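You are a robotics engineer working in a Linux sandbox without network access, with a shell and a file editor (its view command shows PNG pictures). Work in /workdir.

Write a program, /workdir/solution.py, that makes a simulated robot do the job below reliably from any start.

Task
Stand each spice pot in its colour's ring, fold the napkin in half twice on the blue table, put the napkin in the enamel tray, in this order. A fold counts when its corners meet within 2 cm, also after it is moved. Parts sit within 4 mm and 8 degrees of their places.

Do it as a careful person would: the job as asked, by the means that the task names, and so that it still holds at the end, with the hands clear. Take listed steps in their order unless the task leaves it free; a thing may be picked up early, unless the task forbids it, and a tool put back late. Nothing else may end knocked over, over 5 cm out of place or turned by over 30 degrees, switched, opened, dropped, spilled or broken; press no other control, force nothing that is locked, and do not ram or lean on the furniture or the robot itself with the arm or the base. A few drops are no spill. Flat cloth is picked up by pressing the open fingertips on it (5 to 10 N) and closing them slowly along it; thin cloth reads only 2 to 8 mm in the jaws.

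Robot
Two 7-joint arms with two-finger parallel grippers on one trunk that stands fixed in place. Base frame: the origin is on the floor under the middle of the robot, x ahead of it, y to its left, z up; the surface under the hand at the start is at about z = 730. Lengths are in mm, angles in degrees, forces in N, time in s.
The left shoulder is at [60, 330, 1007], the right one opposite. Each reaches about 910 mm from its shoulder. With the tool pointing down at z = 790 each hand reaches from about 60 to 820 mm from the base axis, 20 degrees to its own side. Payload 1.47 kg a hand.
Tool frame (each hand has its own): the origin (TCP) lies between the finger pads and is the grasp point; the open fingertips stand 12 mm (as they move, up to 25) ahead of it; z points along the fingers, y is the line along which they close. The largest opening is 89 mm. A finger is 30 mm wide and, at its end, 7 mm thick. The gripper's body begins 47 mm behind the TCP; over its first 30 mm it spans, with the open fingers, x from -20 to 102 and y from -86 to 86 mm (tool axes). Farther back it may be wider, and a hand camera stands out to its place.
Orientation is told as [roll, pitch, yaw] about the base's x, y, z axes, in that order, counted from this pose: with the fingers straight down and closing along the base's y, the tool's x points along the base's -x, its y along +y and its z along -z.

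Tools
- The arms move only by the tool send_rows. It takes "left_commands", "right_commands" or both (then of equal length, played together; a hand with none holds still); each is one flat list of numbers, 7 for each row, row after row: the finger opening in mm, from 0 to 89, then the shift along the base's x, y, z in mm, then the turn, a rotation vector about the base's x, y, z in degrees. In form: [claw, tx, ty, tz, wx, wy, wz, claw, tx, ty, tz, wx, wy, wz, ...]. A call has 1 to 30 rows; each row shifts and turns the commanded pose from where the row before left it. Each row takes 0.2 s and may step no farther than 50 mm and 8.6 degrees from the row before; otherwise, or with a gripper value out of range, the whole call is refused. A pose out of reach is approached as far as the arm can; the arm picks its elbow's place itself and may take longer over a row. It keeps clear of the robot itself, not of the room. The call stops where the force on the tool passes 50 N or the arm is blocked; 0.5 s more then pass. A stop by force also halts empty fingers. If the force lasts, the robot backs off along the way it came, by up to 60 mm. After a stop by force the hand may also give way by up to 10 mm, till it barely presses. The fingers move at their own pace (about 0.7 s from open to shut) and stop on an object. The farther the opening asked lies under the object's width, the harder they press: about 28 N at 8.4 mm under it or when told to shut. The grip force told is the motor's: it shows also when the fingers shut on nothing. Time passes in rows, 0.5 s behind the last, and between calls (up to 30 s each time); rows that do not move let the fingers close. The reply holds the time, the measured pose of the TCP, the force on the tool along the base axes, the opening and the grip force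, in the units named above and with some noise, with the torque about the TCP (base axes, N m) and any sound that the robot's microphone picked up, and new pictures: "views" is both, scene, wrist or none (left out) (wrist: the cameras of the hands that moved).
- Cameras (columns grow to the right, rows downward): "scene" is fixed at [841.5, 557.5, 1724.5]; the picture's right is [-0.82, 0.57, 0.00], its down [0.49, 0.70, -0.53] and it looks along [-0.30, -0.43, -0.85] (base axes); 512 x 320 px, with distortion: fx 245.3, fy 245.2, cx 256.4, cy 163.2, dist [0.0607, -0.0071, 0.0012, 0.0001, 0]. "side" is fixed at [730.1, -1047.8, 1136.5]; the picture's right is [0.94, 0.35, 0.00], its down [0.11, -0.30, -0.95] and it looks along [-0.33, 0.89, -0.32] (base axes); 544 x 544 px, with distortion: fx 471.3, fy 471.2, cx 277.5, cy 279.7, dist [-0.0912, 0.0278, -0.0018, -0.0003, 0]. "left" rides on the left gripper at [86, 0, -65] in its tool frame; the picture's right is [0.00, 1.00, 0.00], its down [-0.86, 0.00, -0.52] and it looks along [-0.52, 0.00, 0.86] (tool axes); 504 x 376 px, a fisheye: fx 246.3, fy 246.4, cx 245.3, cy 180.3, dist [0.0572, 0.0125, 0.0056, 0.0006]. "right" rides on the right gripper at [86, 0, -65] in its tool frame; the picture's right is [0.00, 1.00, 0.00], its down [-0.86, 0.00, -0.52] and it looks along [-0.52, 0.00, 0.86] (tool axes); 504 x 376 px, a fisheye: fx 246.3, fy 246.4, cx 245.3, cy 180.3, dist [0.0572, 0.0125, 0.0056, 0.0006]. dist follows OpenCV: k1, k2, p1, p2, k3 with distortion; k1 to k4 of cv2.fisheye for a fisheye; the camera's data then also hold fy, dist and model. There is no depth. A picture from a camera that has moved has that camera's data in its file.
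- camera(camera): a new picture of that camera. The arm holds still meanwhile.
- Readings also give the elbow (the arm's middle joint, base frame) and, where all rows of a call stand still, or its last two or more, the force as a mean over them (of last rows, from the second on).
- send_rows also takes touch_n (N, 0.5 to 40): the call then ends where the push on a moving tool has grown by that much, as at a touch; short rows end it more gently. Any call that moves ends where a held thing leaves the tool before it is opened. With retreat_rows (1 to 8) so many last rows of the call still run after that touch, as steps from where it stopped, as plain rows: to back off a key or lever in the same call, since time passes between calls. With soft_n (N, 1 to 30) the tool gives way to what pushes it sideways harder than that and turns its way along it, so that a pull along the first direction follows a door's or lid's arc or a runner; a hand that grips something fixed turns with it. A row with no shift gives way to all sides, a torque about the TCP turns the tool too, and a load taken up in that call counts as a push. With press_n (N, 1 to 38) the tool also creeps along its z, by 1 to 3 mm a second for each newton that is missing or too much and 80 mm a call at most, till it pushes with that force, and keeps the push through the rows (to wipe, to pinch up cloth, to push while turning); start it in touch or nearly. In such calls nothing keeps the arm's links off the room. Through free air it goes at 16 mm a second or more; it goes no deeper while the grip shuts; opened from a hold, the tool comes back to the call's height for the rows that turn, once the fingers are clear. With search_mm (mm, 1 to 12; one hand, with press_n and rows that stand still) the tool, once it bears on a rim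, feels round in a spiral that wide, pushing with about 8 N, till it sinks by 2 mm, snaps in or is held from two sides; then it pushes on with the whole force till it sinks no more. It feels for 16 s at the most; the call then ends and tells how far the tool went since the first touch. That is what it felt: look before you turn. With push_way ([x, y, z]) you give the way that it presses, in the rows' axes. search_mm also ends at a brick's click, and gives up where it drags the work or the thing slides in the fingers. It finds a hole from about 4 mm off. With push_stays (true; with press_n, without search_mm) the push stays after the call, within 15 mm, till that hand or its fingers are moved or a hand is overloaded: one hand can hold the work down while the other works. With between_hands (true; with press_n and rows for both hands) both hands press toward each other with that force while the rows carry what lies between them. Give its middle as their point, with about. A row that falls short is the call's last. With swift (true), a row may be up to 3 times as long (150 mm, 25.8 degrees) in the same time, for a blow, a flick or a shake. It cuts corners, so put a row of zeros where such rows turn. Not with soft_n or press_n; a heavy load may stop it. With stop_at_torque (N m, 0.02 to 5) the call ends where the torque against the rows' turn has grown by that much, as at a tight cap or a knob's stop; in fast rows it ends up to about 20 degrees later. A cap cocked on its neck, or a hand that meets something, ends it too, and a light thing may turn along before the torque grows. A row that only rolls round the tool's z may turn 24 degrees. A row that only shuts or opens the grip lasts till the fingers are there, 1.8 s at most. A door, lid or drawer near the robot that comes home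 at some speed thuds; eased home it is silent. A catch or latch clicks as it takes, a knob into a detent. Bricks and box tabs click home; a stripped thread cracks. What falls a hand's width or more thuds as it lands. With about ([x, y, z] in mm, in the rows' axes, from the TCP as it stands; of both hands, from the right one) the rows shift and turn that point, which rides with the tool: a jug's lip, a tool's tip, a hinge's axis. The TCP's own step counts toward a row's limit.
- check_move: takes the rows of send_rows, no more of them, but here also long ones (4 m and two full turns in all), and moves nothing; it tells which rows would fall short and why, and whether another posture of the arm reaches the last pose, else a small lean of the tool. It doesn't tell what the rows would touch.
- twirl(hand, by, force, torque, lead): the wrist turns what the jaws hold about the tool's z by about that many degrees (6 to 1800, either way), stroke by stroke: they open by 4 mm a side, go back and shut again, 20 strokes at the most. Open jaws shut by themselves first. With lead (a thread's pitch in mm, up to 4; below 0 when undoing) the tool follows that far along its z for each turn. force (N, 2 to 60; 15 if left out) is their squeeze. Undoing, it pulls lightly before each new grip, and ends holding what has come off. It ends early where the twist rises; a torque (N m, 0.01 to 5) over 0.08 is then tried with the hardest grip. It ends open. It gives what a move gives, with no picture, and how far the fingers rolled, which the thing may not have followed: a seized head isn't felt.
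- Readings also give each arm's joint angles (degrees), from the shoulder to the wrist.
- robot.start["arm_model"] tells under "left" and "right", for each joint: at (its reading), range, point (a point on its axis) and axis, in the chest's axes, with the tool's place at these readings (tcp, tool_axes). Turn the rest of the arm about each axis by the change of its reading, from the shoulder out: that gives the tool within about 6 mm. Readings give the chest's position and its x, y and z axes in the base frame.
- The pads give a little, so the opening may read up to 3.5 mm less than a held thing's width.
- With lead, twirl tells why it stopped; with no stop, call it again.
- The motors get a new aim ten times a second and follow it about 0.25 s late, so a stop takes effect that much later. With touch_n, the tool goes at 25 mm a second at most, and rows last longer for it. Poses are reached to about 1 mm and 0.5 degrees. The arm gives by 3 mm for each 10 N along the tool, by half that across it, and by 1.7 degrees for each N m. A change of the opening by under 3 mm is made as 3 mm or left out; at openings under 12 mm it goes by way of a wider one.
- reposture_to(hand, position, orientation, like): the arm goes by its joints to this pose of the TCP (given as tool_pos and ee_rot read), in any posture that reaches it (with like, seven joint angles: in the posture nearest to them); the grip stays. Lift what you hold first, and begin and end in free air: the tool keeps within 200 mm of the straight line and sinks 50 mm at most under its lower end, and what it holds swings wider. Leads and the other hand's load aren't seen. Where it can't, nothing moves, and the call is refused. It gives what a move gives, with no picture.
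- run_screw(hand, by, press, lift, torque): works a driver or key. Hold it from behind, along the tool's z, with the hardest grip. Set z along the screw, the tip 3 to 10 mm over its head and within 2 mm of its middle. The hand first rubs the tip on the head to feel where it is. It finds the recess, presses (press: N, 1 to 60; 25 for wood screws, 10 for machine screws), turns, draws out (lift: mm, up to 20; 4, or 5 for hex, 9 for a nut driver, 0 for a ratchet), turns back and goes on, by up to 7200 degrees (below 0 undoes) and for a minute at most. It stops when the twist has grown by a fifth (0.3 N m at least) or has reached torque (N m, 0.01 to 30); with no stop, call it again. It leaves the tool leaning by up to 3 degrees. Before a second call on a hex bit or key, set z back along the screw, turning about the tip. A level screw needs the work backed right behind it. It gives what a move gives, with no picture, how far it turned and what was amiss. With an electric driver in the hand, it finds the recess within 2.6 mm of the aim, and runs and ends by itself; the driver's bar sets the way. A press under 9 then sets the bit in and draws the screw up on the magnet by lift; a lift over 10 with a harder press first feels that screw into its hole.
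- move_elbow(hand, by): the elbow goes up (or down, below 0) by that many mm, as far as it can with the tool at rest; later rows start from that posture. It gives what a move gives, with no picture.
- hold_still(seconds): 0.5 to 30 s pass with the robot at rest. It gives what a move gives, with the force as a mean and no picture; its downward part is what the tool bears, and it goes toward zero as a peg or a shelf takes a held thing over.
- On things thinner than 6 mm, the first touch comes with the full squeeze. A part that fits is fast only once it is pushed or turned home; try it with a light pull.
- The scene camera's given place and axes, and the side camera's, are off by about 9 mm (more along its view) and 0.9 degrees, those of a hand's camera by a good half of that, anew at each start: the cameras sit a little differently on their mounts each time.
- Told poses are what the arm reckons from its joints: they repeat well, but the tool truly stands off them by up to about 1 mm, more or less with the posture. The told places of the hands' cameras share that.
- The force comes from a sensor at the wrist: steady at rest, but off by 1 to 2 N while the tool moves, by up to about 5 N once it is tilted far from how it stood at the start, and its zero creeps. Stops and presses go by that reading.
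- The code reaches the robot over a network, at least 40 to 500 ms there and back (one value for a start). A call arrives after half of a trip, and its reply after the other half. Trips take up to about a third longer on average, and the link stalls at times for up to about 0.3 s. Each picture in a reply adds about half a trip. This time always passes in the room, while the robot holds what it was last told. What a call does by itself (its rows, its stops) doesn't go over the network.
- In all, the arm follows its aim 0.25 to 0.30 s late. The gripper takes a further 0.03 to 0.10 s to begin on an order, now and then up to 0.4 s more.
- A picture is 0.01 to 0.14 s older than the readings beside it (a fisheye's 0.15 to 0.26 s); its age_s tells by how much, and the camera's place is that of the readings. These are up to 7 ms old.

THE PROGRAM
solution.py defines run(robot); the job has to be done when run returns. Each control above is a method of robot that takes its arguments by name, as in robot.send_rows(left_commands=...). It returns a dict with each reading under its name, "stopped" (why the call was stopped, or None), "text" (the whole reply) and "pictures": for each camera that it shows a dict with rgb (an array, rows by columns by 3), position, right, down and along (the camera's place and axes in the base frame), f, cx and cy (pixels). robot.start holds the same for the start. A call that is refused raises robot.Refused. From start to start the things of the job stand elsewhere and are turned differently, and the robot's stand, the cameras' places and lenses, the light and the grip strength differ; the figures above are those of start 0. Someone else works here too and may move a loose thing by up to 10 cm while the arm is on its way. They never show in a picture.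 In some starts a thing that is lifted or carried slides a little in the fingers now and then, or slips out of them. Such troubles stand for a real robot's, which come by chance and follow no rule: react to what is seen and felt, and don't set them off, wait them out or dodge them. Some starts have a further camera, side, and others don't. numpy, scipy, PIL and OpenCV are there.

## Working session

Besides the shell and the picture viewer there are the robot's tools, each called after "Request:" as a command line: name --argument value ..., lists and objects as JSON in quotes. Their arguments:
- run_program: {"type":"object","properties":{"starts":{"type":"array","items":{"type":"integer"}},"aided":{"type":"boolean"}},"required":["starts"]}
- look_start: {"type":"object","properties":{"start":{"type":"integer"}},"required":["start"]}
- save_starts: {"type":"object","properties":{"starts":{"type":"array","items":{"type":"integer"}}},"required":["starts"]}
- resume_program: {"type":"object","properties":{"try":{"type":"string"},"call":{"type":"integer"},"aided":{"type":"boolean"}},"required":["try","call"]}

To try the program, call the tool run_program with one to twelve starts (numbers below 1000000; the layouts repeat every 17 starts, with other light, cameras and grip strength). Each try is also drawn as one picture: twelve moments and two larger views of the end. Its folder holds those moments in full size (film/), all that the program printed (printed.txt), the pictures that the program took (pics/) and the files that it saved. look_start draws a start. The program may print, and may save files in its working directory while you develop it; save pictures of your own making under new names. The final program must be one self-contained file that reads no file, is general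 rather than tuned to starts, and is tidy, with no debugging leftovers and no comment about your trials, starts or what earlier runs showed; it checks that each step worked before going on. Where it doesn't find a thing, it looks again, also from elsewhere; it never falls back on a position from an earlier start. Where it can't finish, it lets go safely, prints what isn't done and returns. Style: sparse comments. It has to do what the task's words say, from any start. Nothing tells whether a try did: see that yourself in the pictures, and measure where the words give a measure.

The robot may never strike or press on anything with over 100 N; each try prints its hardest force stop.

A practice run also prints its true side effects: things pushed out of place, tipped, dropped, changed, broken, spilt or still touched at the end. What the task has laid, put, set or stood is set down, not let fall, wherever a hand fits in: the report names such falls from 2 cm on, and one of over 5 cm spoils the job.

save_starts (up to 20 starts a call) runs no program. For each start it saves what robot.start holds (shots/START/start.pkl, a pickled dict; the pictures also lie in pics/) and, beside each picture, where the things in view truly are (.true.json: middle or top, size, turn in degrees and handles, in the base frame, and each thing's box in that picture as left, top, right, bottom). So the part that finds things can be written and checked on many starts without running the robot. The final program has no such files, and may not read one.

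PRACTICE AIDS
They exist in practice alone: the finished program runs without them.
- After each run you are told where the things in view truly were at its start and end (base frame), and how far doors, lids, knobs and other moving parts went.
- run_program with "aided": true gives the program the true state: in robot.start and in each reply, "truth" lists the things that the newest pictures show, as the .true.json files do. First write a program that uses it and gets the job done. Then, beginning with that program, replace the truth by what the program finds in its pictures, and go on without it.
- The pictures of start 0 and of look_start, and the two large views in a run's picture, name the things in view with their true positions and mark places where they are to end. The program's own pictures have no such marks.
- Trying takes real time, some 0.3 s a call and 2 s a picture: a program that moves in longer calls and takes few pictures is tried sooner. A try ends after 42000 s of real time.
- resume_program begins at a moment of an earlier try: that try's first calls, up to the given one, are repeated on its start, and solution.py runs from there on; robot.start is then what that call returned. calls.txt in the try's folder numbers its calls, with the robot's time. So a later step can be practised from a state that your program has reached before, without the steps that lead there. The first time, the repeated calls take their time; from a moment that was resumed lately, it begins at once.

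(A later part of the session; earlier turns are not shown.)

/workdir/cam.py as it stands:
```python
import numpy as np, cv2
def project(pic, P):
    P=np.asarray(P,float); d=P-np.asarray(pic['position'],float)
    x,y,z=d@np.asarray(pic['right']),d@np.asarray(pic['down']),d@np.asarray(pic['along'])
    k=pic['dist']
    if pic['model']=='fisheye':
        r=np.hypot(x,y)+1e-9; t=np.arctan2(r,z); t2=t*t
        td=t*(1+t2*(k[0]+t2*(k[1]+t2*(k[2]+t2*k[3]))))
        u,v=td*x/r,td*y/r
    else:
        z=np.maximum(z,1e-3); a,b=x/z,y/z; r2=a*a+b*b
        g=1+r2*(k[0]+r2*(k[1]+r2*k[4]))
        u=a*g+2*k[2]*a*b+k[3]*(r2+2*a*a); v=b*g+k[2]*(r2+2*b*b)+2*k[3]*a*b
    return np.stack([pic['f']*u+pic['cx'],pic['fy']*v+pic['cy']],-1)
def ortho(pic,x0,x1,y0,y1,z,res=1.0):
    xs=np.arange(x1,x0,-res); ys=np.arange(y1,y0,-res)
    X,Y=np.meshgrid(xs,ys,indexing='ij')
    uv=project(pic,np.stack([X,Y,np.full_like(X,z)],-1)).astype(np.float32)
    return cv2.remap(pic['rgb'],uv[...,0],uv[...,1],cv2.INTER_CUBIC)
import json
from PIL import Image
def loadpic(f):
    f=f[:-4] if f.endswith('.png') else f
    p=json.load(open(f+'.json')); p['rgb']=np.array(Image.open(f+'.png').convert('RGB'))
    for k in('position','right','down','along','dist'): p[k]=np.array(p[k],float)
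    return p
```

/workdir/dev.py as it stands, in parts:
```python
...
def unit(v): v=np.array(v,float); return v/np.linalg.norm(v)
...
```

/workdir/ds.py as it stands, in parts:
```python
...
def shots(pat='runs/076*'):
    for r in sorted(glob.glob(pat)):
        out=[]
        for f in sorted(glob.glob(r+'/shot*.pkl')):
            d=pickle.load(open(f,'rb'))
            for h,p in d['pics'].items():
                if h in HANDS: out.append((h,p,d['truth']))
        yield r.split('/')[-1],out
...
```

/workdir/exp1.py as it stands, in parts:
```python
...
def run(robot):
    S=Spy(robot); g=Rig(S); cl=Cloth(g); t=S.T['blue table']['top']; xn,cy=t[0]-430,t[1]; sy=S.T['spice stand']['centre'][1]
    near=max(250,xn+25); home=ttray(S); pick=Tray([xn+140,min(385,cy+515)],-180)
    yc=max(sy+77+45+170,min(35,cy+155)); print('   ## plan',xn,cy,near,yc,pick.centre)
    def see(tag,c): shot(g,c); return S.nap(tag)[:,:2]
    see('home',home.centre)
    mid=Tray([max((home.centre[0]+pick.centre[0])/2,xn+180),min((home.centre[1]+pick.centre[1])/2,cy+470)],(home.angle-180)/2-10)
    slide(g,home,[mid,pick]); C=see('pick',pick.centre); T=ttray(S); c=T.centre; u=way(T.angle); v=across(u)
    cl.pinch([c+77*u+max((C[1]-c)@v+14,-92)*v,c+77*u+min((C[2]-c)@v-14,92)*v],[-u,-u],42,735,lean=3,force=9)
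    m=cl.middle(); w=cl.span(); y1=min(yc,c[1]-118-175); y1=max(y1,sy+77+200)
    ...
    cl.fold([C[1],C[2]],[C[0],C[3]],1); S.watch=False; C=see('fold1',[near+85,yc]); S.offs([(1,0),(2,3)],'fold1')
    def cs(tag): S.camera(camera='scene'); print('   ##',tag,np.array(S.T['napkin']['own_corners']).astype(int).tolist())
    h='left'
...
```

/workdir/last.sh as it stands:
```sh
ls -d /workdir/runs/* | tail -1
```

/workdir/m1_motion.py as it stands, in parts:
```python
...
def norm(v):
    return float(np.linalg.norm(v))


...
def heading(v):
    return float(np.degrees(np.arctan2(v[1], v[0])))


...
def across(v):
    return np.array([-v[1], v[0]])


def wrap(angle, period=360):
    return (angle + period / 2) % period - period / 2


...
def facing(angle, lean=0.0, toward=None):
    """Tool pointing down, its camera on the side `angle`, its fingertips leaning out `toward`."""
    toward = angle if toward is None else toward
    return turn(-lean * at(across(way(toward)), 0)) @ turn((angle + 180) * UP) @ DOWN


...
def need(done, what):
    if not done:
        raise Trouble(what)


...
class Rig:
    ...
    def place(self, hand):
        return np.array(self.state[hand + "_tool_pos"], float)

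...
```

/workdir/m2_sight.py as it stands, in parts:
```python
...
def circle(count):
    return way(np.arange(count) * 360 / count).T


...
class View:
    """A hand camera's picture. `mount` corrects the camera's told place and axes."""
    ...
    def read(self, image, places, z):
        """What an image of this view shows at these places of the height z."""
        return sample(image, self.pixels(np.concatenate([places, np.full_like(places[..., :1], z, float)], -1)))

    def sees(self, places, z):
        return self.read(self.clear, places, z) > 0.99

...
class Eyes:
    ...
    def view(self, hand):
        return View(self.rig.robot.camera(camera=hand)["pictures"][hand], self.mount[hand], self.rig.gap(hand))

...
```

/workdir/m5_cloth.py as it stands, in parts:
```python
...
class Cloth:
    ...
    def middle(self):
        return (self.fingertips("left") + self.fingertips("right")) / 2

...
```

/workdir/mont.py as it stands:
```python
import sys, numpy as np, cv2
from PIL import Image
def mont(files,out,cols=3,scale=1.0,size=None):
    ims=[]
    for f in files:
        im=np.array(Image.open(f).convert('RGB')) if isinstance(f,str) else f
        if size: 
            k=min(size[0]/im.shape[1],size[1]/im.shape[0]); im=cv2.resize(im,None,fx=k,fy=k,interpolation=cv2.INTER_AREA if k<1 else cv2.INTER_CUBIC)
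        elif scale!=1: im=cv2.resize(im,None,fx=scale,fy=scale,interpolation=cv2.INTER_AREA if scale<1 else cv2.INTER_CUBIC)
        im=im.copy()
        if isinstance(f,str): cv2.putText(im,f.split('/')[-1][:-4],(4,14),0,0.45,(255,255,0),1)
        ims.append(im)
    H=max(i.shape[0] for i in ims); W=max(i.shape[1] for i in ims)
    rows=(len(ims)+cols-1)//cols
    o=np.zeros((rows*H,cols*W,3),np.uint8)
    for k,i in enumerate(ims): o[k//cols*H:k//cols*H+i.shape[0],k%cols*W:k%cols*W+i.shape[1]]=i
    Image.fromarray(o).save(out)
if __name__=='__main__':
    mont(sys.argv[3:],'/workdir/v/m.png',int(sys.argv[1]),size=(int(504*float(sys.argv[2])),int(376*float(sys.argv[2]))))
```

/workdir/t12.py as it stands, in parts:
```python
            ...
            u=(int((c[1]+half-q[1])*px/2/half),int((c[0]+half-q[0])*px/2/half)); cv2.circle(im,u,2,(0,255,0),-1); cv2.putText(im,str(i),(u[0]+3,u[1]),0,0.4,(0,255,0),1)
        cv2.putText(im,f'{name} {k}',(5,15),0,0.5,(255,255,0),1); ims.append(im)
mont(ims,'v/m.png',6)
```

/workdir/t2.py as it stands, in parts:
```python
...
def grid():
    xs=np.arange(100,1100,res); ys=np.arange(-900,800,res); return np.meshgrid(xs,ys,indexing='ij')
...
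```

```bash
cd /workdir && d=$(./last.sh); cat $d/log.txt | grep -v camera | cut -c1-170
```

```text
   NAP  #1 [[271, 292, 731], [608, 289, 731], [607, -48, 734], [281, -47, 731]] 1.0 744.0 d [337, 337, 326, 339, 478, 468]
2 send  2s t211  |l [585 278 881] y-91 F[0 0 0] gap23.5 g0 |r [580 -36 881] y89 F[ 0  0 -1] gap24.4 g0
      W [[271, 292, 731], [608, 289, 731], [607, -48, 734], [281, -47, 731]]
3 send  2s t212  |l [593 277 863] y-90 F[0 0 0] gap54.9 g0 |r [591 -35 863] y90 F[0 0 0] gap55.2 g0
      W [[271, 292, 731], [608, 289, 731], [607, -48, 734], [281, -47, 731]]
4 send  3s t214  |l [591 277 757] y-90 F[0 0 0] gap54.9 g0 |r [591 -36 757] y90 F[0 0 0] gap55.2 g0
      W [[271, 292, 731], [608, 289, 731], [607, -48, 734], [281, -47, 731]]
5 send press_n=9 14s t216  |l [593 277 752] y-90 F[-1  0  9] gap55.7 g3 |r [592 -36 752] y90 F[-2 -1  9] gap56.3 g3
      W [[271, 292, 731], [610, 289, 733], [610, -47, 733], [281, -47, 731]]
6 send press_n=9 23s t220  |l [570 277 756] y-90 F[2 0 8] gap7.6 g4 |r [570 -35 756] y90 F[2 0 9] gap2.5 g5
      W [[274, 295, 731], [572, 285, 732], [569, -42, 731], [282, -45, 731]]
7 send  14s t222  |l [566 277 757] y-90 F[0 0 0] gap2.0 g24 |r [566 -36 756] y90 F[0 0 0] gap2.5 g4
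      W [[274, 295, 731], [566, 284, 733], [565, -44, 731], [281, -44, 731]]
8 send  9s t224  |l [533 278 808] y-90 F[0 0 0] gap2.0 g24 |r [533 -35 808] y90 F[0 0 0] gap2.5 g5
      W [[274, 295, 731], [533, 285, 784], [533, -43, 784], [281, -44, 731]]
9 send touch_n=2 10s t226 stopped in row 4 (left hand): the force on the tool changed  |l [534 284 808] y-90 F[ 0 -2  0] gap2.0 g24 |r [533 -43 808] y90 F[0 2 0] gap2.5 g
      W [[273, 295, 731], [534, 292, 784], [534, -51, 784], [282, -44, 731]]
10 send  17s t230  |l [322 287 785] y-89 F[ 0 -1  0] gap2.0 g24 |r [332 -38 785] y92 F[0 0 0] gap2.5 g4
      W [[272, 295, 731], [323, 294, 761], [333, -46, 760], [283, -44, 731]]
11 send  9s t231  |l [301 285 761] y-88 F[0 0 0] gap2.0 g24 |r [311 -39 760] y92 F[0 0 0] gap2.5 g5
      W [[266, 295, 731], [302, 292, 736], [311, -47, 736], [287, -45, 731]]
12 send  8s t233  |l [289 286 761] y-88 F[0 0 0] gap24.1 g0 |r [300 -39 762] y92 F[0 0 0] gap24.1 g0
      W [[255, 292, 731], [294, 290, 733], [312, -43, 736], [287, -44, 731]]
13 send  10s t235  |l [335 287 761] y-88 F[0 0 0] gap24.1 g0 |r [345 -38 762] y92 F[0 0 0] gap24.1 g0
      W [[255, 292, 731], [279, 288, 742], [327, -40, 734], [287, -44, 731]]
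14 send press_n=8 8s t237  |l [336 286 757] y-88 F[-3  1 13] gap24.9 g1 |r [346 -37 757] y92 F[-1 -2 10] gap24.1 g1
      W [[256, 292, 731], [279, 287, 744], [325, -40, 731], [289, -43, 731]]
15 send press_n=8 26s t242  |l [311 285 748] y-88 F[1 0 9] gap77.3 g3 |r [319 -37 747] y92 F[0 0 8] gap79.2 g3
      W [[251, 290, 730], [251, 282, 731], [262, -36, 730], [278, -36, 730]]
16 send  8s t244 stopped in row 3 (left hand): the held thing left the tool;  |l [308 286 816] y-88 F[0 0 0] gap78.7 g0 |r [317 -39 814] y92 F[0 0 0] gap77.6 g0
      W [[249, 292, 731], [254, 288, 732], [266, -37, 740], [279, -38, 731]]
17 send  1s t246  |r [316 -39 880] y92 F[0 0 0] gap77.6 g0
18 repo  2s t248  |r [ 330 -400 1001] y90 F[0 0 0] gap77.6 g0 q[-15 -40   0 146   0  74  75] e-291
19 send  1s t249  |l [307 286 880] y-88 F[0 0 0] gap78.7 g0
20 send  1s t251  |l [308 286 880] y-88 F[0 0 0] gap87.9 g0
21 repo  2s t253  |l [ 486  110 1060] y180 F[0 0 0] gap87.9 g0 q[ 27   0   0 101   0  79  27] e305
   NAP fold1 #22 [[249, 292, 731], [254, 288, 732], [266, -37, 740], [279, -38, 731]] 0.51 749.0 d [6, 325, 15, 331, 329, 326]
   ## offs fold1 #22 [[5, -4, 1], [-13, 1, 9]] max 331
23 repo  3s t257  |l [278 268 865] y90 F[0 0 0] gap87.9 g0 q[ 16 -46  -1 171   0  54 -74] e380
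24 send  1s t258  |l [278 268 770] y90 F[0 0 0] gap24.1 g0
25 send press_n=2 8s t262  |l [278 268 763] y90 F[0 0 0] gap24.1 g0
   ## pressed 2 [[249, 292, 731], [254, 288, 732], [266, -37, 740], [279, -38, 731]]
27 send press_n=2 11s t264  |l [278 281 757] y90 F[0 0 0] gap24.1 g0
   ## moved (0, 12) [[249, 292, 731], [251, 290, 731], [266, -37, 740], [279, -38, 731]]
29 send  5s t266  |l [278 281 828] y90 F[0 0 0] gap24.1 g0
   ## lifted [[249, 292, 731], [254, 289, 732], [266, -37, 740], [279, -38, 731]]
31 send  1s t268  |l [278 280 880] y90 F[0 0 0] gap24.1 g0
32 repo  1s t270  |l [278 269 865] y90 F[0 0 0] gap24.1 g0 q[ 17 -45  -1 171  -1  54 -74] e380
33 send  1s t271  |l [277 269 771] y90 F[0 0 0] gap24.1 g0
34 send press_n=5 10s t274  |l [278 269 757] y90 F[-1  0  5] gap24.1 g0
   ## pressed 5 [[249, 291, 730], [252, 289, 732], [266, -37, 740], [279, -38, 731]]
36 send press_n=5 12s t277  |l [288 269 757] y90 F[-2  0  7] gap24.1 g0
   ## moved (10, 0) [[259, 292, 730], [262, 289, 733], [266, -37, 740], [279, -38, 731]]
38 send  6s t279  |l [288 270 826] y90 F[0 1 0] gap24.1 g0
   ## lifted [[258, 294, 731], [263, 292, 732], [266, -37, 740], [279, -38, 731]]
40 send  1s t281  |l [288 269 879] y90 F[0 0 0] gap24.1 g0
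41 repo  1s t282  |l [287 272 865] y90 F[0 0 0] gap24.1 g0 q[ 15 -43  -1 170  -1  53 -75] e373
42 send  1s t284  |l [286 272 771] y90 F[0 0 0] gap24.1 g0
43 send press_n=10 8s t286 stopped in row 7 (left hand): the force on the tool passed i |l [288 271 757] y90 F[1 0 1] gap23.5 g0
     > stops so far: 1, the hardest at 63 N
   ## pressed 10 [[259, 294, 731], [261, 292, 734], [266, -37, 740], [279, -38, 731]]
45 send press_n=10 11s t289  |l [282 271 757] y90 F[ 3  0 10] gap24.4 g1
     > stops so far: 1, the hardest at 63 N
   ## moved (-10, 0) [[256, 293, 730], [259, 291, 735], [266, -37, 740], [279, -38, 731]]
47 send  7s t291  |l [278 272 823] y90 F[0 0 0] gap24.1 g0
     > stops so far: 1, the hardest at 63 N
   ## lifted [[254, 294, 731], [257, 291, 732], [266, -37, 740], [279, -38, 731]]
49 send  1s t293  |l [278 271 880] y90 F[0 0 0] gap24.1 g0
     > stops so far: 1, the hardest at 63 N
50 repo  1s t294  |l [281 271 865] y90 F[0 0 0] gap24.1 g0 q[ 16 -45  -2 171  -2  54 -74] e379
     > stops so far: 1, the hardest at 63 N
51 send  1s t296  |l [282 271 770] y90 F[0 0 0] gap24.1 g0
     > stops so far: 1, the hardest at 63 N
52 send press_n=1 3s t299  |l [282 271 766] y90 F[0 0 0] gap24.1 g0
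     > stops so far: 1, the hardest at 63 N
   ## pressed 1 [[254, 294, 731], [257, 291, 732], [266, -37, 740], [279, -38, 731]]
54 send press_n=1 7s t302  |l [281 259 763] y90 F[0 0 0] gap24.1 g0
     > stops so far: 1, the hardest at 63 N
   ## moved (0, -12) [[254, 294, 731], [257, 291, 732], [266, -37, 740], [279, -38, 731]]
56 send  3s t304  |l [281 259 834] y90 F[0 0 0] gap24.1 g0
     > stops so far: 1, the hardest at 63 N
   ## lifted [[254, 294, 731], [257, 291, 732], [266, -37, 740], [279, -38, 731]]
58 send  1s t306  |l [281 259 879] y90 F[0 0 0] gap24.1 g0
     > stops so far: 1, the hardest at 63 N
59 repo  1s t307  |l [303 271 865] y90 F[0 0 0] gap24.1 g0 q[ 14 -38  -1 168   0  50 -76] e365
     > stops so far: 1, the hardest at 63 N
60 send  1s t309  |l [301 272 769] y90 F[0 0 0] gap45.9 g0
     > stops so far: 1, the hardest at 63 N
61 send press_n=3 4s t311  |l [301 271 760] y90 F[0 0 0] gap45.9 g0
     > stops so far: 1, the hardest at 63 N
62 send press_n=3 21s t316  |l [301 271 756] y90 F[0 0 3] gap0.0 g20
     > stops so far: 1, the hardest at 63 N
   ## pinched 3 [[257, 295, 731], [263, 295, 735], [266, -38, 740], [279, -38, 731]]
64 send  7s t319  |l [300 271 805] y90 F[0 0 0] gap0.0 g19
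     > stops so far: 1, the hardest at 63 N
   ## lifted [[255, 294, 731], [259, 294, 736], [266, -38, 740], [279, -38, 731]]
66 send  4s t322  |l [301 271 756] y90 F[0 0 2] gap0.0 g20
     > stops so far: 1, the hardest at 63 N
67 send press_n=8 11s t324  |l [301 271 754] y90 F[-1 -2  8] gap46.8 g1
     > stops so far: 1, the hardest at 63 N
68 send  7s t326  |l [300 271 821] y90 F[0 0 0] gap45.6 g0
     > stops so far: 1, the hardest at 63 N
   ## undone [[253, 294, 731], [254, 293, 734], [266, -38, 740], [279, -38, 731]]
70 send  1s t328  |l [300 272 880] y90 F[0 0 0] gap45.6 g0
     > stops so far: 1, the hardest at 63 N
71 repo  1s t329  |l [299 273 866] y90 F[0 0 0] gap45.6 g0 q[ 15 -40  -2 168  -1  51 -75] e370
     > stops so far: 1, the hardest at 63 N
72 send  4s t330  |l [298 274 768] y90 F[0 0 0] gap45.6 g0
     > stops so far: 1, the hardest at 63 N
73 send press_n=8 8s t333  |l [300 273 755] y90 F[-1  0  8] gap45.9 g0
     > stops so far: 1, the hardest at 63 N
74 send press_n=8 27s t338  |l [300 273 757] y90 F[0 0 4] gap2.0 g26
     > stops so far: 1, the hardest at 63 N
   ## pinched 8 [[254, 290, 732], [269, 290, 732], [266, -39, 740], [279, -38, 731]]
76 send  12s t340  |l [298 274 804] y90 F[0 0 0] gap2.0 g26
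     > stops so far: 1, the hardest at 63 N
   ## lifted [[247, 295, 731], [289, 293, 748], [261, -33, 739], [279, -34, 731]]
78 send  11s t343  |l [299 273 756] y90 F[1 0 4] gap2.0 g26
     > stops so far: 1, the hardest at 63 N
79 send press_n=8 12s t346  |l [299 273 754] y90 F[-1  2 10] gap46.8 g1
     > stops so far: 1, the hardest at 63 N
80 send  5s t347  |l [298 274 822] y90 F[0 0 0] gap45.6 g0
     > stops so far: 1, the hardest at 63 N
   ## undone [[244, 296, 731], [250, 292, 740], [262, -33, 740], [280, -34, 731]]
82 send  1s t349  |l [298 273 880] y90 F[0 0 0] gap45.6 g0
     > stops so far: 1, the hardest at 63 N
83 send  1s t351  |l [298 273 880] y90 F[0 0 0] gap87.6 g0
     > stops so far: 1, the hardest at 63 N
84 repo  3s t354  |l [ 485  120 1060] y180 F[0 0 0] gap87.6 g0 q[ 23  -1   4 103   0  78  26] e309
     > stops so far: 1, the hardest at 63 N
```

```bash
cd /workdir && cat > t13.py <<'E'
from ds import *
ims=[]
for pat,ks in (('runs/070_start0',(1,4,6,8)),('runs/070_start12',(3,5)),('runs/070_start2',(3,)),('runs/070_start4',(4,)),('runs/070_start7',(2,)),('runs/070_start13',(2,))):
  for name,out in shots(pat):
    for k in ks:
        h,p,T=out[k]; v=View(p,np.zeros(6),88); c=np.array(T['napkin']['centre'][:2])
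        P=c+grid(240,1.6); t=v.read(v.tint,P,731)[::-1,::-1]
        a=np.clip((t[...,0]-t[...,1])/0.6,0,1); b=np.clip(t[...,0]/1.2,0,1)
        im=np.hstack([cv2.applyColorMap(np.uint8(x*255),cv2.COLORMAP_TURBO)[...,::-1] for x in (a,b)]).copy()
        cv2.putText(im,f'{name} {k}',(5,15),0,0.5,(255,255,255),1); ims.append(im)
mont(ims,'v/m.png',3)
E
python3 t13.py
```

```text
(no output)
```

View /workdir/v/m.png

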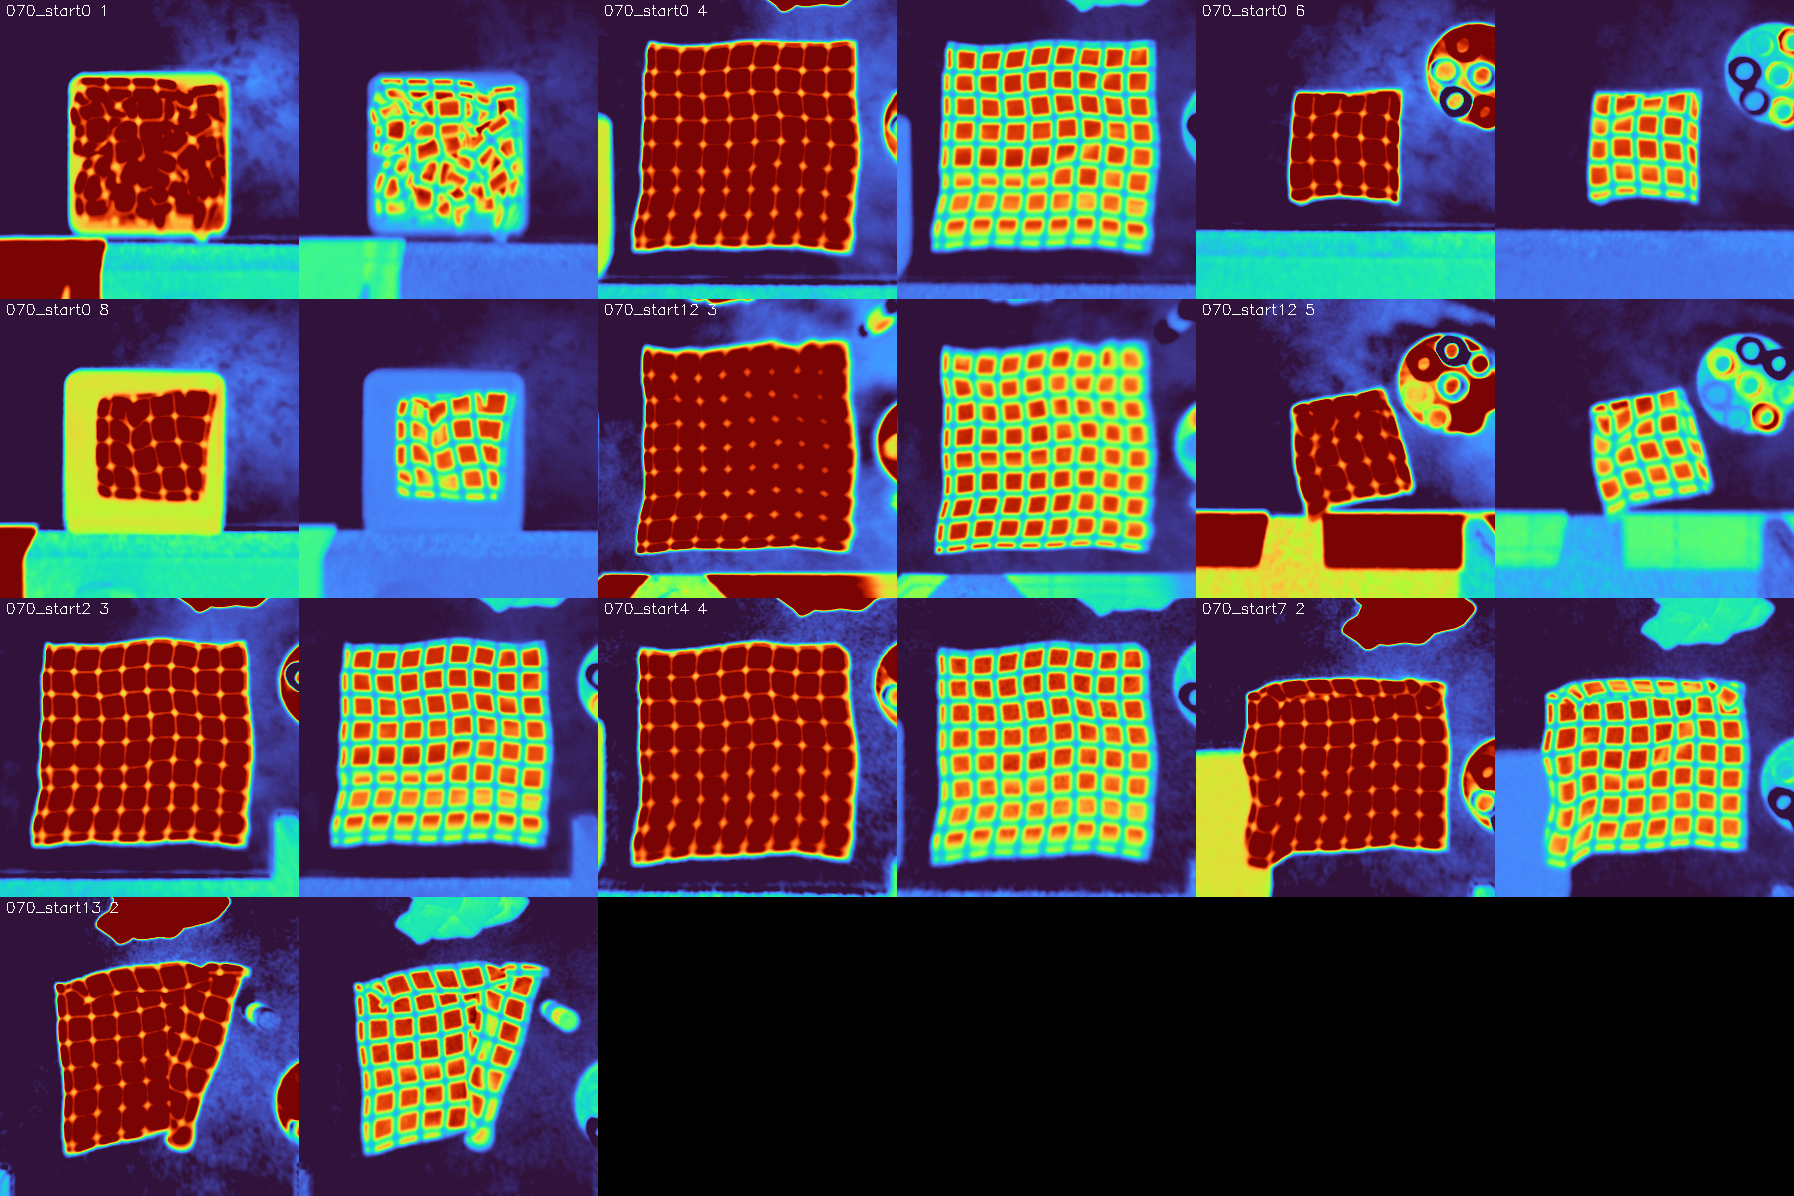

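```bash
cd /workdir && git mv 2>/dev/null; mv m5_cloth.py m6_cloth.py && python3 - <<'E'
s=open('m6_cloth.py').read()
head,rest=s.split('class Cloth:',1)
cloth,tray=rest.split('class Tray:',1)
open('m6_cloth.py','w').write('ELBOW = 140\nASTRAY = "a hand could not get over the napkin"\n\n\nclass Cloth:'+cloth.rstrip()+'\n\n\ndef slide'+tray.split('def slide',1)[1])
E
cat > m5_linen.py <<'E'
NAPKIN, PITCH, STRIPE = 340, 40, 10
TRAY, RIM, TRAY_FLOOR = 118, TABLE + 24, TABLE + 4


class Tray:
    """Its middle, and the heading from the wall that the left hand takes toward that middle."""

    def __init__(self, centre, angle):
        self.centre, self.angle = np.asarray(centre, float), angle

    def toward(self, direction):
        return way(heading(direction) - wrap(heading(direction) - self.angle, 90))

    def handle(self, z, opening=None):
        return at(self.centre - (TRAY - 1.5) * way(self.angle), z), facing(self.angle + 90), opening

    def inset(self, places):
        """How far inside the walls these places lie."""
        return TRAY - np.abs((places - self.centre) @ np.array([way(self.angle), way(self.angle + 90)]).T).max(-1)

    def rim(self):
        """Points on the straight parts of the rim's outer edge, and their outward normals."""
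        normals = np.repeat(way(self.angle + 90 * np.arange(4)).T, 11, 0)
        return self.centre + TRAY * normals + np.tile(np.linspace(-95, 95, 11), 4)[:, None] * across(normals.T).T, normals


def find_tray(view, guess, reach):
    """The tray within `reach` of the guess, or None."""
    places = guess.centre + grid(reach + 180, 3)
    tint, seen = view.read(view.tint, places, RIM), view.sees(places, RIM)
    warmth = tint[..., 0] - tint[..., 1]
    pale, bare = np.float32(seen & (warmth > 0.2) & (tint[..., 2] > -0.2) & (tint[..., 1] > -0.35)), np.float32(seen & (warmth < 0.2))
    best, offsets = (0, None), grid(175, 3)
    for angle in guess.angle + np.arange(-45, 45, 3):
        inset = Tray([0, 0], angle).inset(offsets)
        bands = [np.float32(abs(inset - depth) < 4) for depth in (5, -6)]
        fit = np.prod([cv2.filter2D(m, -1, band / band.sum())[60:-60, 60:-60] for m, band in zip((pale, bare), bands)], 0)
        if fit.max() > best[0]:
            best = fit.max(), Tray(places[60:-60, 60:-60].reshape(-1, 2)[fit.argmax()], angle)
    print("   ## tray fit", round(float(best[0]), 2))
    return settle_tray(view, best[1]) if best[0] > 0.45 else None


def settle_tray(view, tray):
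    steps = np.arange(-6, 6.1, 0.5)
    for _ in range(2):
        points, normals = tray.rim()
        tint = view.read(view.tint, points[:, None] + normals[:, None] * steps[:, None], RIM)
        warm = np.clip((tint[..., 0] - tint[..., 1] - 0.1) / 0.2, 0, 1)
        edges = points + normals * (12 * warm.mean(1) - 6)[:, None]
        clear = np.maximum(warm[:, 0] - warm[:, -1], 0) * view.sees(points, RIM)
        start = np.r_[tray.centre, tray.angle, 0]
        misses = lambda p: np.r_[(Tray(p[:2], p[2]).inset(edges) - p[3]) * clear, (p - start) * [0.1, 0.1, 0.1, 2]]
        pose = least_squares(misses, start, loss="cauchy").x
        tray = Tray(pose[:2], pose[2])
    return tray


class Napkin:
    """What a view shows of the napkin, on a grid of millimetres at the height z."""

    def __init__(self, view, middle, reach, allowed, z=TABLE + 2, warmth=0.28):
        self.places = middle + grid(reach, 1)
        tint = view.read(view.tint, self.places, z)
        self.seen, self.red = view.sees(self.places, z), tint[..., 0]
        possible = self.seen & allowed(self.places) & (abs(tint[..., 1] + 0.1) < 0.3)
        red = ndi.binary_opening(possible & (self.red > 0.58), iterations=2)
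        cloth = possible & (self.red - tint[..., 1] > warmth) & (ndi.distance_transform_edt(~red) < 19)
        labels, _ = ndi.label(ndi.binary_opening(cloth, iterations=2))
        counts = np.bincount(labels[red], minlength=2)[1:]
        need(counts.max() > 400, "the napkin is not in view")
        self.mask = ndi.binary_fill_holes(labels == 1 + counts.argmax())
        self.area = self.mask.sum() / NAPKIN ** 2
        self.middle = self.places[self.mask].mean(0)
        line = max(cv2.findContours(np.uint8(self.mask), cv2.RETR_EXTERNAL, cv2.CHAIN_APPROX_NONE)[0], key=len)[:, 0]
        self.outline = self.places[line[:, 1], line[:, 0]]

    def extreme(self, direction):
        reach = self.outline @ unit(direction)
        return np.average(self.outline, 0, np.exp(reach - reach.max())) + 1.5 * unit(direction)

    def corners(self):
        """Near left, far left, far right, near right."""
        angle = wrap(cv2.minAreaRect(np.float32(self.outline))[2], 90)
        return np.array([self.extreme(way(angle + a)) for a in (135, 45, -45, -135)])

    def stripes(self, spot, angle, spread=20):
        """Clarity and wave vector of the stripes round `spot` that follow each other about along `angle`, and a point on one."""
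        near = self.mask & (np.linalg.norm(self.places - spot, axis=-1) < 52)
        offsets, red = (self.places[near] - spot)[::3], self.red[near][::3]
        weights = np.exp(-(offsets ** 2).sum(1) / (2 * 26 ** 2))
        white = np.average(red, 0, weights) - red
        waves = np.array([way(angle + a) / pitch for a in range(-spread, spread + 1, 2) for pitch in range(PITCH - 7, PITCH + 3)])
        sums = np.exp(2j * np.pi * waves @ offsets.T) @ (weights * white) / np.sqrt(weights @ white ** 2 * weights.sum())
        k = np.abs(sums).argmax()
        return abs(sums[k]), waves[k], spot + waves[k] * np.angle(sums[k]) / (2 * np.pi * waves[k] @ waves[k])

    def hems(self, corner, inward):
        """Along both ways `inward` from a corner: how clear the stripes are, and how far in the first one lies."""
        found = [self.stripes(corner + 38 * np.sum(inward, 0), heading(d)) for d in inward]
        return min(f[0] for f in found), np.array([(wave @ (point - corner)) % 1 * PITCH for _, wave, point in found])
E
cat > t14.py <<'E'
from ds import *
import io,contextlib
for pat in ('runs/076*','runs/070*','runs/069*'):
  for name,out in shots(pat):
    res=[]
    for k,(h,p,T) in enumerate(out):
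        if h!='left' or 'linen tray' not in T: continue
        t=T['linen tray']; c=np.array(t['top'][:2]); v=View(p,np.zeros(6),88)
        if norm(v.place[:2]-c)>230: continue
        f=io.StringIO(); t0=time.time()
        with contextlib.redirect_stdout(f): tr=find_tray(v,Tray(v.place[:2],-90),250)
        res.append(f"{k}:{f.getvalue().split()[-1]}"+(f" {(tr.centre-c).round().astype(int).tolist()} {wrap(tr.angle-t['yaw'],90):.1f}" if tr else ' none'))
    print(name,' | '.join(res),f'{time.time()-t0:.1f}s')
E
python3 t14.py
```

```text
076_start102 10:0.83 [-6, 4] 0.0 | 11:0.88 [-7, -3] 0.1 | 12:0.11 none 0.3s
076_start103 8:0.12 none | 10:0.6 [-2, 7] -0.2 | 11:0.6 [-6, 3] -0.1 | 12:0.35 none 0.3s
076_start104 8:0.08 none | 10:0.76 [-7, 5] 0.2 | 11:0.73 [-9, -2] 0.3 | 12:0.26 none 0.3s
076_start105 10:0.84 [-2, 4] 0.3 | 11:0.85 [-4, -1] 0.2 | 12:0.13 none 0.3s
076_start106 10:0.76 [0, -3] 0.8 | 11:0.79 [1, -2] 0.9 | 12:0.47 [-8, -1] 0.7 0.3s
076_start107 10:0.82 [-2, -7] 0.4 | 11:0.86 [4, -6] 0.3 0.3s
076_start108 10:0.73 [8, -4] 0.7 | 11:0.7 [9, 2] 0.6 | 12:0.23 none 0.3s
076_start109 10:0.65 [-4, -4] -0.9 | 11:0.66 [-1, -5] -1.2 0.3s
076_start110 10:0.89 [-2, 9] -0.3 | 11:0.92 [-7, 3] -0.4 | 12:0.24 none 0.3s
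076_start111 10:0.79 [0, -1] 0.0 | 11:0.76 [1, 0] -0.1 0.3s
076_start113 10:0.85 [-7, -5] -0.2 | 11:0.83 [-2, -8] -0.3 | 12:0.27 none 0.3s
076_start117 10:0.74 [-6, -6] -0.1 | 11:0.75 [-1, -6] 0.1 | 12:0.23 none 0.3s
070_start0  0.4s
070_start12 2:0.49 [69, -381] -7.2 | 3:0.5 [8, -393] 0.9 0.3s
070_start13  0.4s
070_start2  0.4s
070_start4  0.5s
070_start7  0.6s
069_start0  0.7s
069_start12 2:0.47 [62, -396] 1.3 | 3:0.5 [6, -391] -0.9 0.3s
069_start2  0.4s
069_start9  0.4s
```

```bash
cd /workdir && python3 - <<'E'
s=open('m5_linen.py').read()
s=s.replace("np.float32(seen & (warmth > 0.2) & (tint[..., 2] > -0.2) & (tint[..., 1] > -0.35))","np.float32(seen & (warmth > 0.2) & (warmth < 0.55))")
open('m5_linen.py','w').write(s)
E
sed -i 's/if norm(v.place\[:2\]-c)>230: continue/if not v.sees(c[None],754)[0] or norm(v.place[:2]-c)>420: continue/; s/Tray(v.place\[:2\],-90),250/Tray(c+[60,-90],-90),200/' t14.py; python3 t14.py
```

```text
076_start102 10:0.93 [-6, 4] 0.0 | 11:0.9 [-7, -3] 0.1 0.3s
076_start103 9:0.27 none | 10:0.71 [-2, 7] -0.2 | 11:0.7 [-7, 3] -0.1 | 12:0.48 [9, -1] -0.1 0.3s
076_start104 9:0.29 none | 10:0.83 [-7, 5] 0.2 | 11:0.81 [-9, -2] 0.3 | 12:0.35 none 0.3s
076_start105 10:0.9 [-2, 4] 0.3 | 11:0.86 [-4, -1] 0.2 0.3s
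076_start106 10:0.83 [0, -3] 0.8 | 11:0.83 [1, -2] 0.9 | 12:0.54 [-8, -1] 0.7 0.2s
076_start107 10:0.91 [-2, -7] 0.4 | 11:0.91 [4, -6] 0.3 0.3s
076_start108 10:0.82 [7, -4] 0.7 | 11:0.8 [9, 2] 0.6 | 12:0.31 none 0.2s
076_start109 10:0.85 [-4, -4] -0.9 | 11:0.84 [-1, -5] -1.2 0.3s
076_start110 10:0.95 [-2, 9] -0.3 | 11:0.98 [-7, 3] -0.4 0.3s
076_start111 10:0.9 [0, -1] 0.0 | 11:0.87 [1, 0] -0.1 0.3s
076_start113 8:0.58 [-12, 1] -0.6 | 10:0.85 [-7, -5] -0.2 | 11:0.86 [-2, -8] -0.3 | 12:0.34 none 0.3s
076_start117 8:0.52 [-25, -3] -0.3 | 10:0.74 [-6, -6] -0.1 | 11:0.77 [-1, -6] 0.1 0.3s
070_start0 0:0.83 [-7, 7] 0.0 | 1:0.73 [9, -2] 0.2 | 5:0.48 [9, 2] 1.0 | 7:0.62 [11, -1] -0.1 | 8:0.76 [9, -2] -0.7 | 9:0.77 [9, -2] -0.2 | 10:0.89 [-6, 8] -0.1 0.2s
070_start12 0:0.92 [-2, 3] 0.3 | 1:0.81 [4, -2] 0.1 | 2:0.3 none | 3:0.29 none | 4:0.75 [3, -10] -0.2 | 6:0.56 [5, -4] 0.2 0.3s
070_start13 0:0.91 [-5, 7] 0.0 | 1:0.75 [9, -1] 1.0 | 6:0.57 [1, 1] 1.5 0.2s
070_start2 0:0.91 [-12, 2] -0.0 | 1:0.87 [10, 7] -0.2 0.3s
070_start4 0:0.78 [0, -4] -0.4 | 1:0.76 [-4, 3] 0.0 | 5:0.51 [0, 7] -0.3 | 7:0.56 [-1, 4] -0.8 0.3s
070_start7 0:0.89 [5, -5] 0.3 | 1:0.7 [-4, -3] -0.1 | 2:0.24 none 0.3s
069_start0 0:0.84 [-7, 8] 0.1 | 1:0.75 [10, -2] -0.0 | 5:0.55 [9, 3] 0.6 0.3s
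069_start12 0:0.92 [-2, 3] 0.3 | 1:0.77 [4, -3] -0.7 | 2:0.3 none | 3:0.3 none | 4:0.71 [1, -13] -0.8 0.3s
069_start2 0:0.9 [-13, 2] 0.0 | 1:0.83 [10, 7] -0.1 | 4:0.48 [11, -2] 0.0 0.3s
069_start9 0:0.91 [-5, 2] -0.2 | 1:0.85 [3, 0] -0.7 | 2:0.33 none 0.3s
```

```bash
cd /workdir && cat > t15.py <<'E'
from ds import *
from cam import ortho
ims=[]; half=220; px=300
for pat in sys.argv[1:]:
  for name,out in shots(pat):
    for k,(h,p,T) in enumerate(out):
        C=np.array(T['napkin']['own_corners']); c=np.array(T['napkin']['centre'][:2]); tr=T['linen tray']; xn=T['blue table']['top'][0]-430; st=np.array(T['spice stand']['centre'][:2])
        intray=norm(c-tr['top'][:2])<60
        v=View(p,np.zeros(6),88); t0=time.time()
        N=Napkin(v,c,260,lambda P:(P[...,0]>xn+6)&(np.linalg.norm(P-st,axis=-1)>85),736 if intray else 732,0.5 if intray else 0.28); K=N.corners()
        im=ortho(p,c[0]-half,c[0]+half,c[1]-half,c[1]+half,732,2*half/px).copy()
        U=lambda q:(int((c[1]+half-q[1])*px/2/half),int((c[0]+half-q[0])*px/2/half))
        for q in N.outline[::4]: cv2.circle(im,U(q),0,(255,255,0),-1)
        for q in K: cv2.circle(im,U(q),2,(0,255,0),-1)
        H=[N.hems(K[i],np.array([unit(K[a]-K[i]),unit(K[b]-K[i])])) for i,a,b in((0,1,3),(1,0,2),(2,3,1),(3,2,0))]
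        cv2.putText(im,f'{name[4:]} {k} a{N.area:.2f}',(5,15),0,0.5,(255,255,0),1); ims.append(im)
        if not intray: print(name,k,f"a {N.area:.2f}/{T['napkin']['lies_open']}",[(round(a,2),b.round().astype(int).tolist()) for a,b in H].__repr__().replace('np.float64',''),(C[:,:2]-K[[np.linalg.norm(K-q[:2],axis=1).argmin() for q in C]]).round().astype(int).tolist())
print(time.time()-t0)
mont(ims,'v/m.png',6)
E
python3 t15.py runs/070_start0 runs/070_start13 runs/070_start7 runs/07[123]* runs/084*
```

```text
070_start0 2 a 0.82/0.83 [((0.35), [4, 11]), ((0.29), [27, 24]), ((0.3), [35, 33]), ((0.41), [12, 35])] [[-12, -7], [-44, -15], [-37, 16], [-6, -5]]
070_start0 3 a 0.82/0.83 [((0.4), [10, 3]), ((0.3), [28, 24]), ((0.31), [35, 33]), ((0.41), [12, 34])] [[-6, 1], [-45, -16], [-38, 17], [-6, -5]]
070_start0 4 a 0.97/0.97 [((0.39), [8, 7]), ((0.4), [6, 11]), ((0.41), [3, 40]), ((0.42), [6, 1])] [[-12, 1], [-7, -1], [-7, 7], [-11, 3]]
070_start0 5 a 0.50/0.52 [((0.39), [36, 23]), ((0.39), [4, 12]), ((0.39), [37, 3]), ((0.43), [0, 40])] [[-7, 1], [-7, -15], [-3, 2], [-4, 8]]
070_start0 6 a 0.26/0.27 [((0.37), [16, 36]), ((0.4), [4, 32]), ((0.37), [6, 13]), ((0.38), [12, 10])] [[-1, 5], [2, 6], [5, 6], [3, 13]]
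070_start0 7 a 0.25/0.27 [((0.37), [17, 32]), ((0.4), [2, 37]), ((0.37), [5, 12]), ((0.37), [6, 14])] [[-8, 10], [-5, 11], [-2, 11], [-4, 18]]
070_start13 2 a 0.61/0.65 [((0.4), [9, 5]), ((0.27), [20, 7]), ((0.35), [17, 9]), ((0.23), [25, 36])] [[-6, 3], [-43, -47], [-14, 9], [-5, 18]]
070_start13 3 a 0.81/0.86 [((0.38), [9, 9]), ((0.39), [4, 10]), ((0.41), [6, 38]), ((0.26), [2, 31])] [[-10, 6], [-2, 0], [-6, -5], [-3, 18]]
070_start13 4 a 0.92/0.98 [((0.38), [10, 9]), ((0.39), [4, 9]), ((0.4), [3, 37]), ((0.43), [35, 35])] [[-8, 6], [-2, 1], [-5, -5], [-5, 11]]
070_start13 5 a 0.93/0.97 [((0.37), [9, 7]), ((0.39), [5, 11]), ((0.41), [37, 0]), ((0.39), [32, 2])] [[-9, 4], [-3, 0], [-5, 6], [-10, 12]]
070_start13 6 a 0.45/0.49 [((0.38), [12, 7]), ((0.38), [35, 12]), ((0.34), [38, 5]), ((0.32), [33, 3])] [[-6, 5], [55, 2], [26, -1], [-9, 15]]
070_start7 2 a 0.78/0.79 [((0.24), [11, 30]), ((0.35), [8, 16]), ((0.28), [2, 6]), ((0.42), [10, 37])] [[35, 9], [-22, -49], [-35, 28], [5, -6]]
070_start7 3 a 0.77/0.82 [((0.4), [11, 3]), ((0.35), [7, 15]), ((0.28), [1, 6]), ((0.42), [9, 39])] [[8, 6], [-26, -46], [-34, 29], [5, -5]]
070_start7 4 a 0.92/0.97 [((0.38), [11, 4]), ((0.41), [4, 10]), ((0.41), [4, 0]), ((0.42), [8, 2])] [[8, 8], [13, 4], [11, -1], [3, 0]]
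071_start4 0 a 0.49/0.51 [((0.37), [4, 19]), ((0.4), [3, 10]), ((0.36), [36, 5]), ((0.36), [38, 37])] [[3, -5], [6, -15], [8, -4], [11, 2]]
071_start4 1 a 0.26/0.25 [((0.36), [16, 36]), ((0.37), [38, 28]), ((0.39), [37, 11]), ((0.38), [10, 9])] [[10, -1], [19, -2], [8, 6], [14, 14]]
072_start12 0 a 0.48/0.52 [((0.39), [6, 12]), ((0.4), [3, 10]), ((0.37), [1, 3]), ((0.44), [2, 39])] [[-1, 7], [2, -1], [0, -1], [13, -2]]
072_start12 1 a 0.25/0.27 [((0.35), [20, 37]), ((0.37), [35, 30]), ((0.4), [36, 10]), ((0.39), [7, 11])] [[-1, 2], [3, 0], [-6, 21], [7, 22]]
073_start2 0 a 0.49/0.53 [((0.39), [4, 10]), ((0.38), [5, 12]), ((0.39), [21, 6]), ((0.41), [5, 39])] [[-3, -11], [-4, -9], [-1, -10], [34, -26]]
073_start2 1 a 0.26/0.28 [((0.27), [25, 38]), ((0.33), [35, 33]), ((0.18), [28, 39]), ((0.37), [15, 31])] [[-71, 17], [12, -16], [-2, -10], [32, -26]]
084_start4 0 a 0.51/0.51 [((0.39), [2, 12]), ((0.39), [7, 10]), ((0.36), [5, 4]), ((0.43), [1, 1])] [[2, -6], [7, -10], [11, -1], [24, -2]]
084_start4 1 a 0.24/0.52 [((0.36), [3, 15]), ((0.24), [6, 13]), ((0.23), [9, 13]), ((0.34), [6, 1])] [[-2, -12], [2, -12], [10, -199], [23, -199]]
084_start4 2 a 0.21/0.5 [((0.22), [13, 12]), ((0.35), [20, 13]), ((0.32), [9, 20]), ((0.2), [29, 7])] [[0, -7], [42, -9], [-4, -198], [14, -199]]
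084_start4 3 a 0.50/0.51 [((0.36), [2, 13]), ((0.4), [6, 14]), ((0.36), [14, 2]), ((0.43), [2, 2])] [[4, -6], [10, -10], [12, -1], [30, -2]]
0.22419047355651855
```

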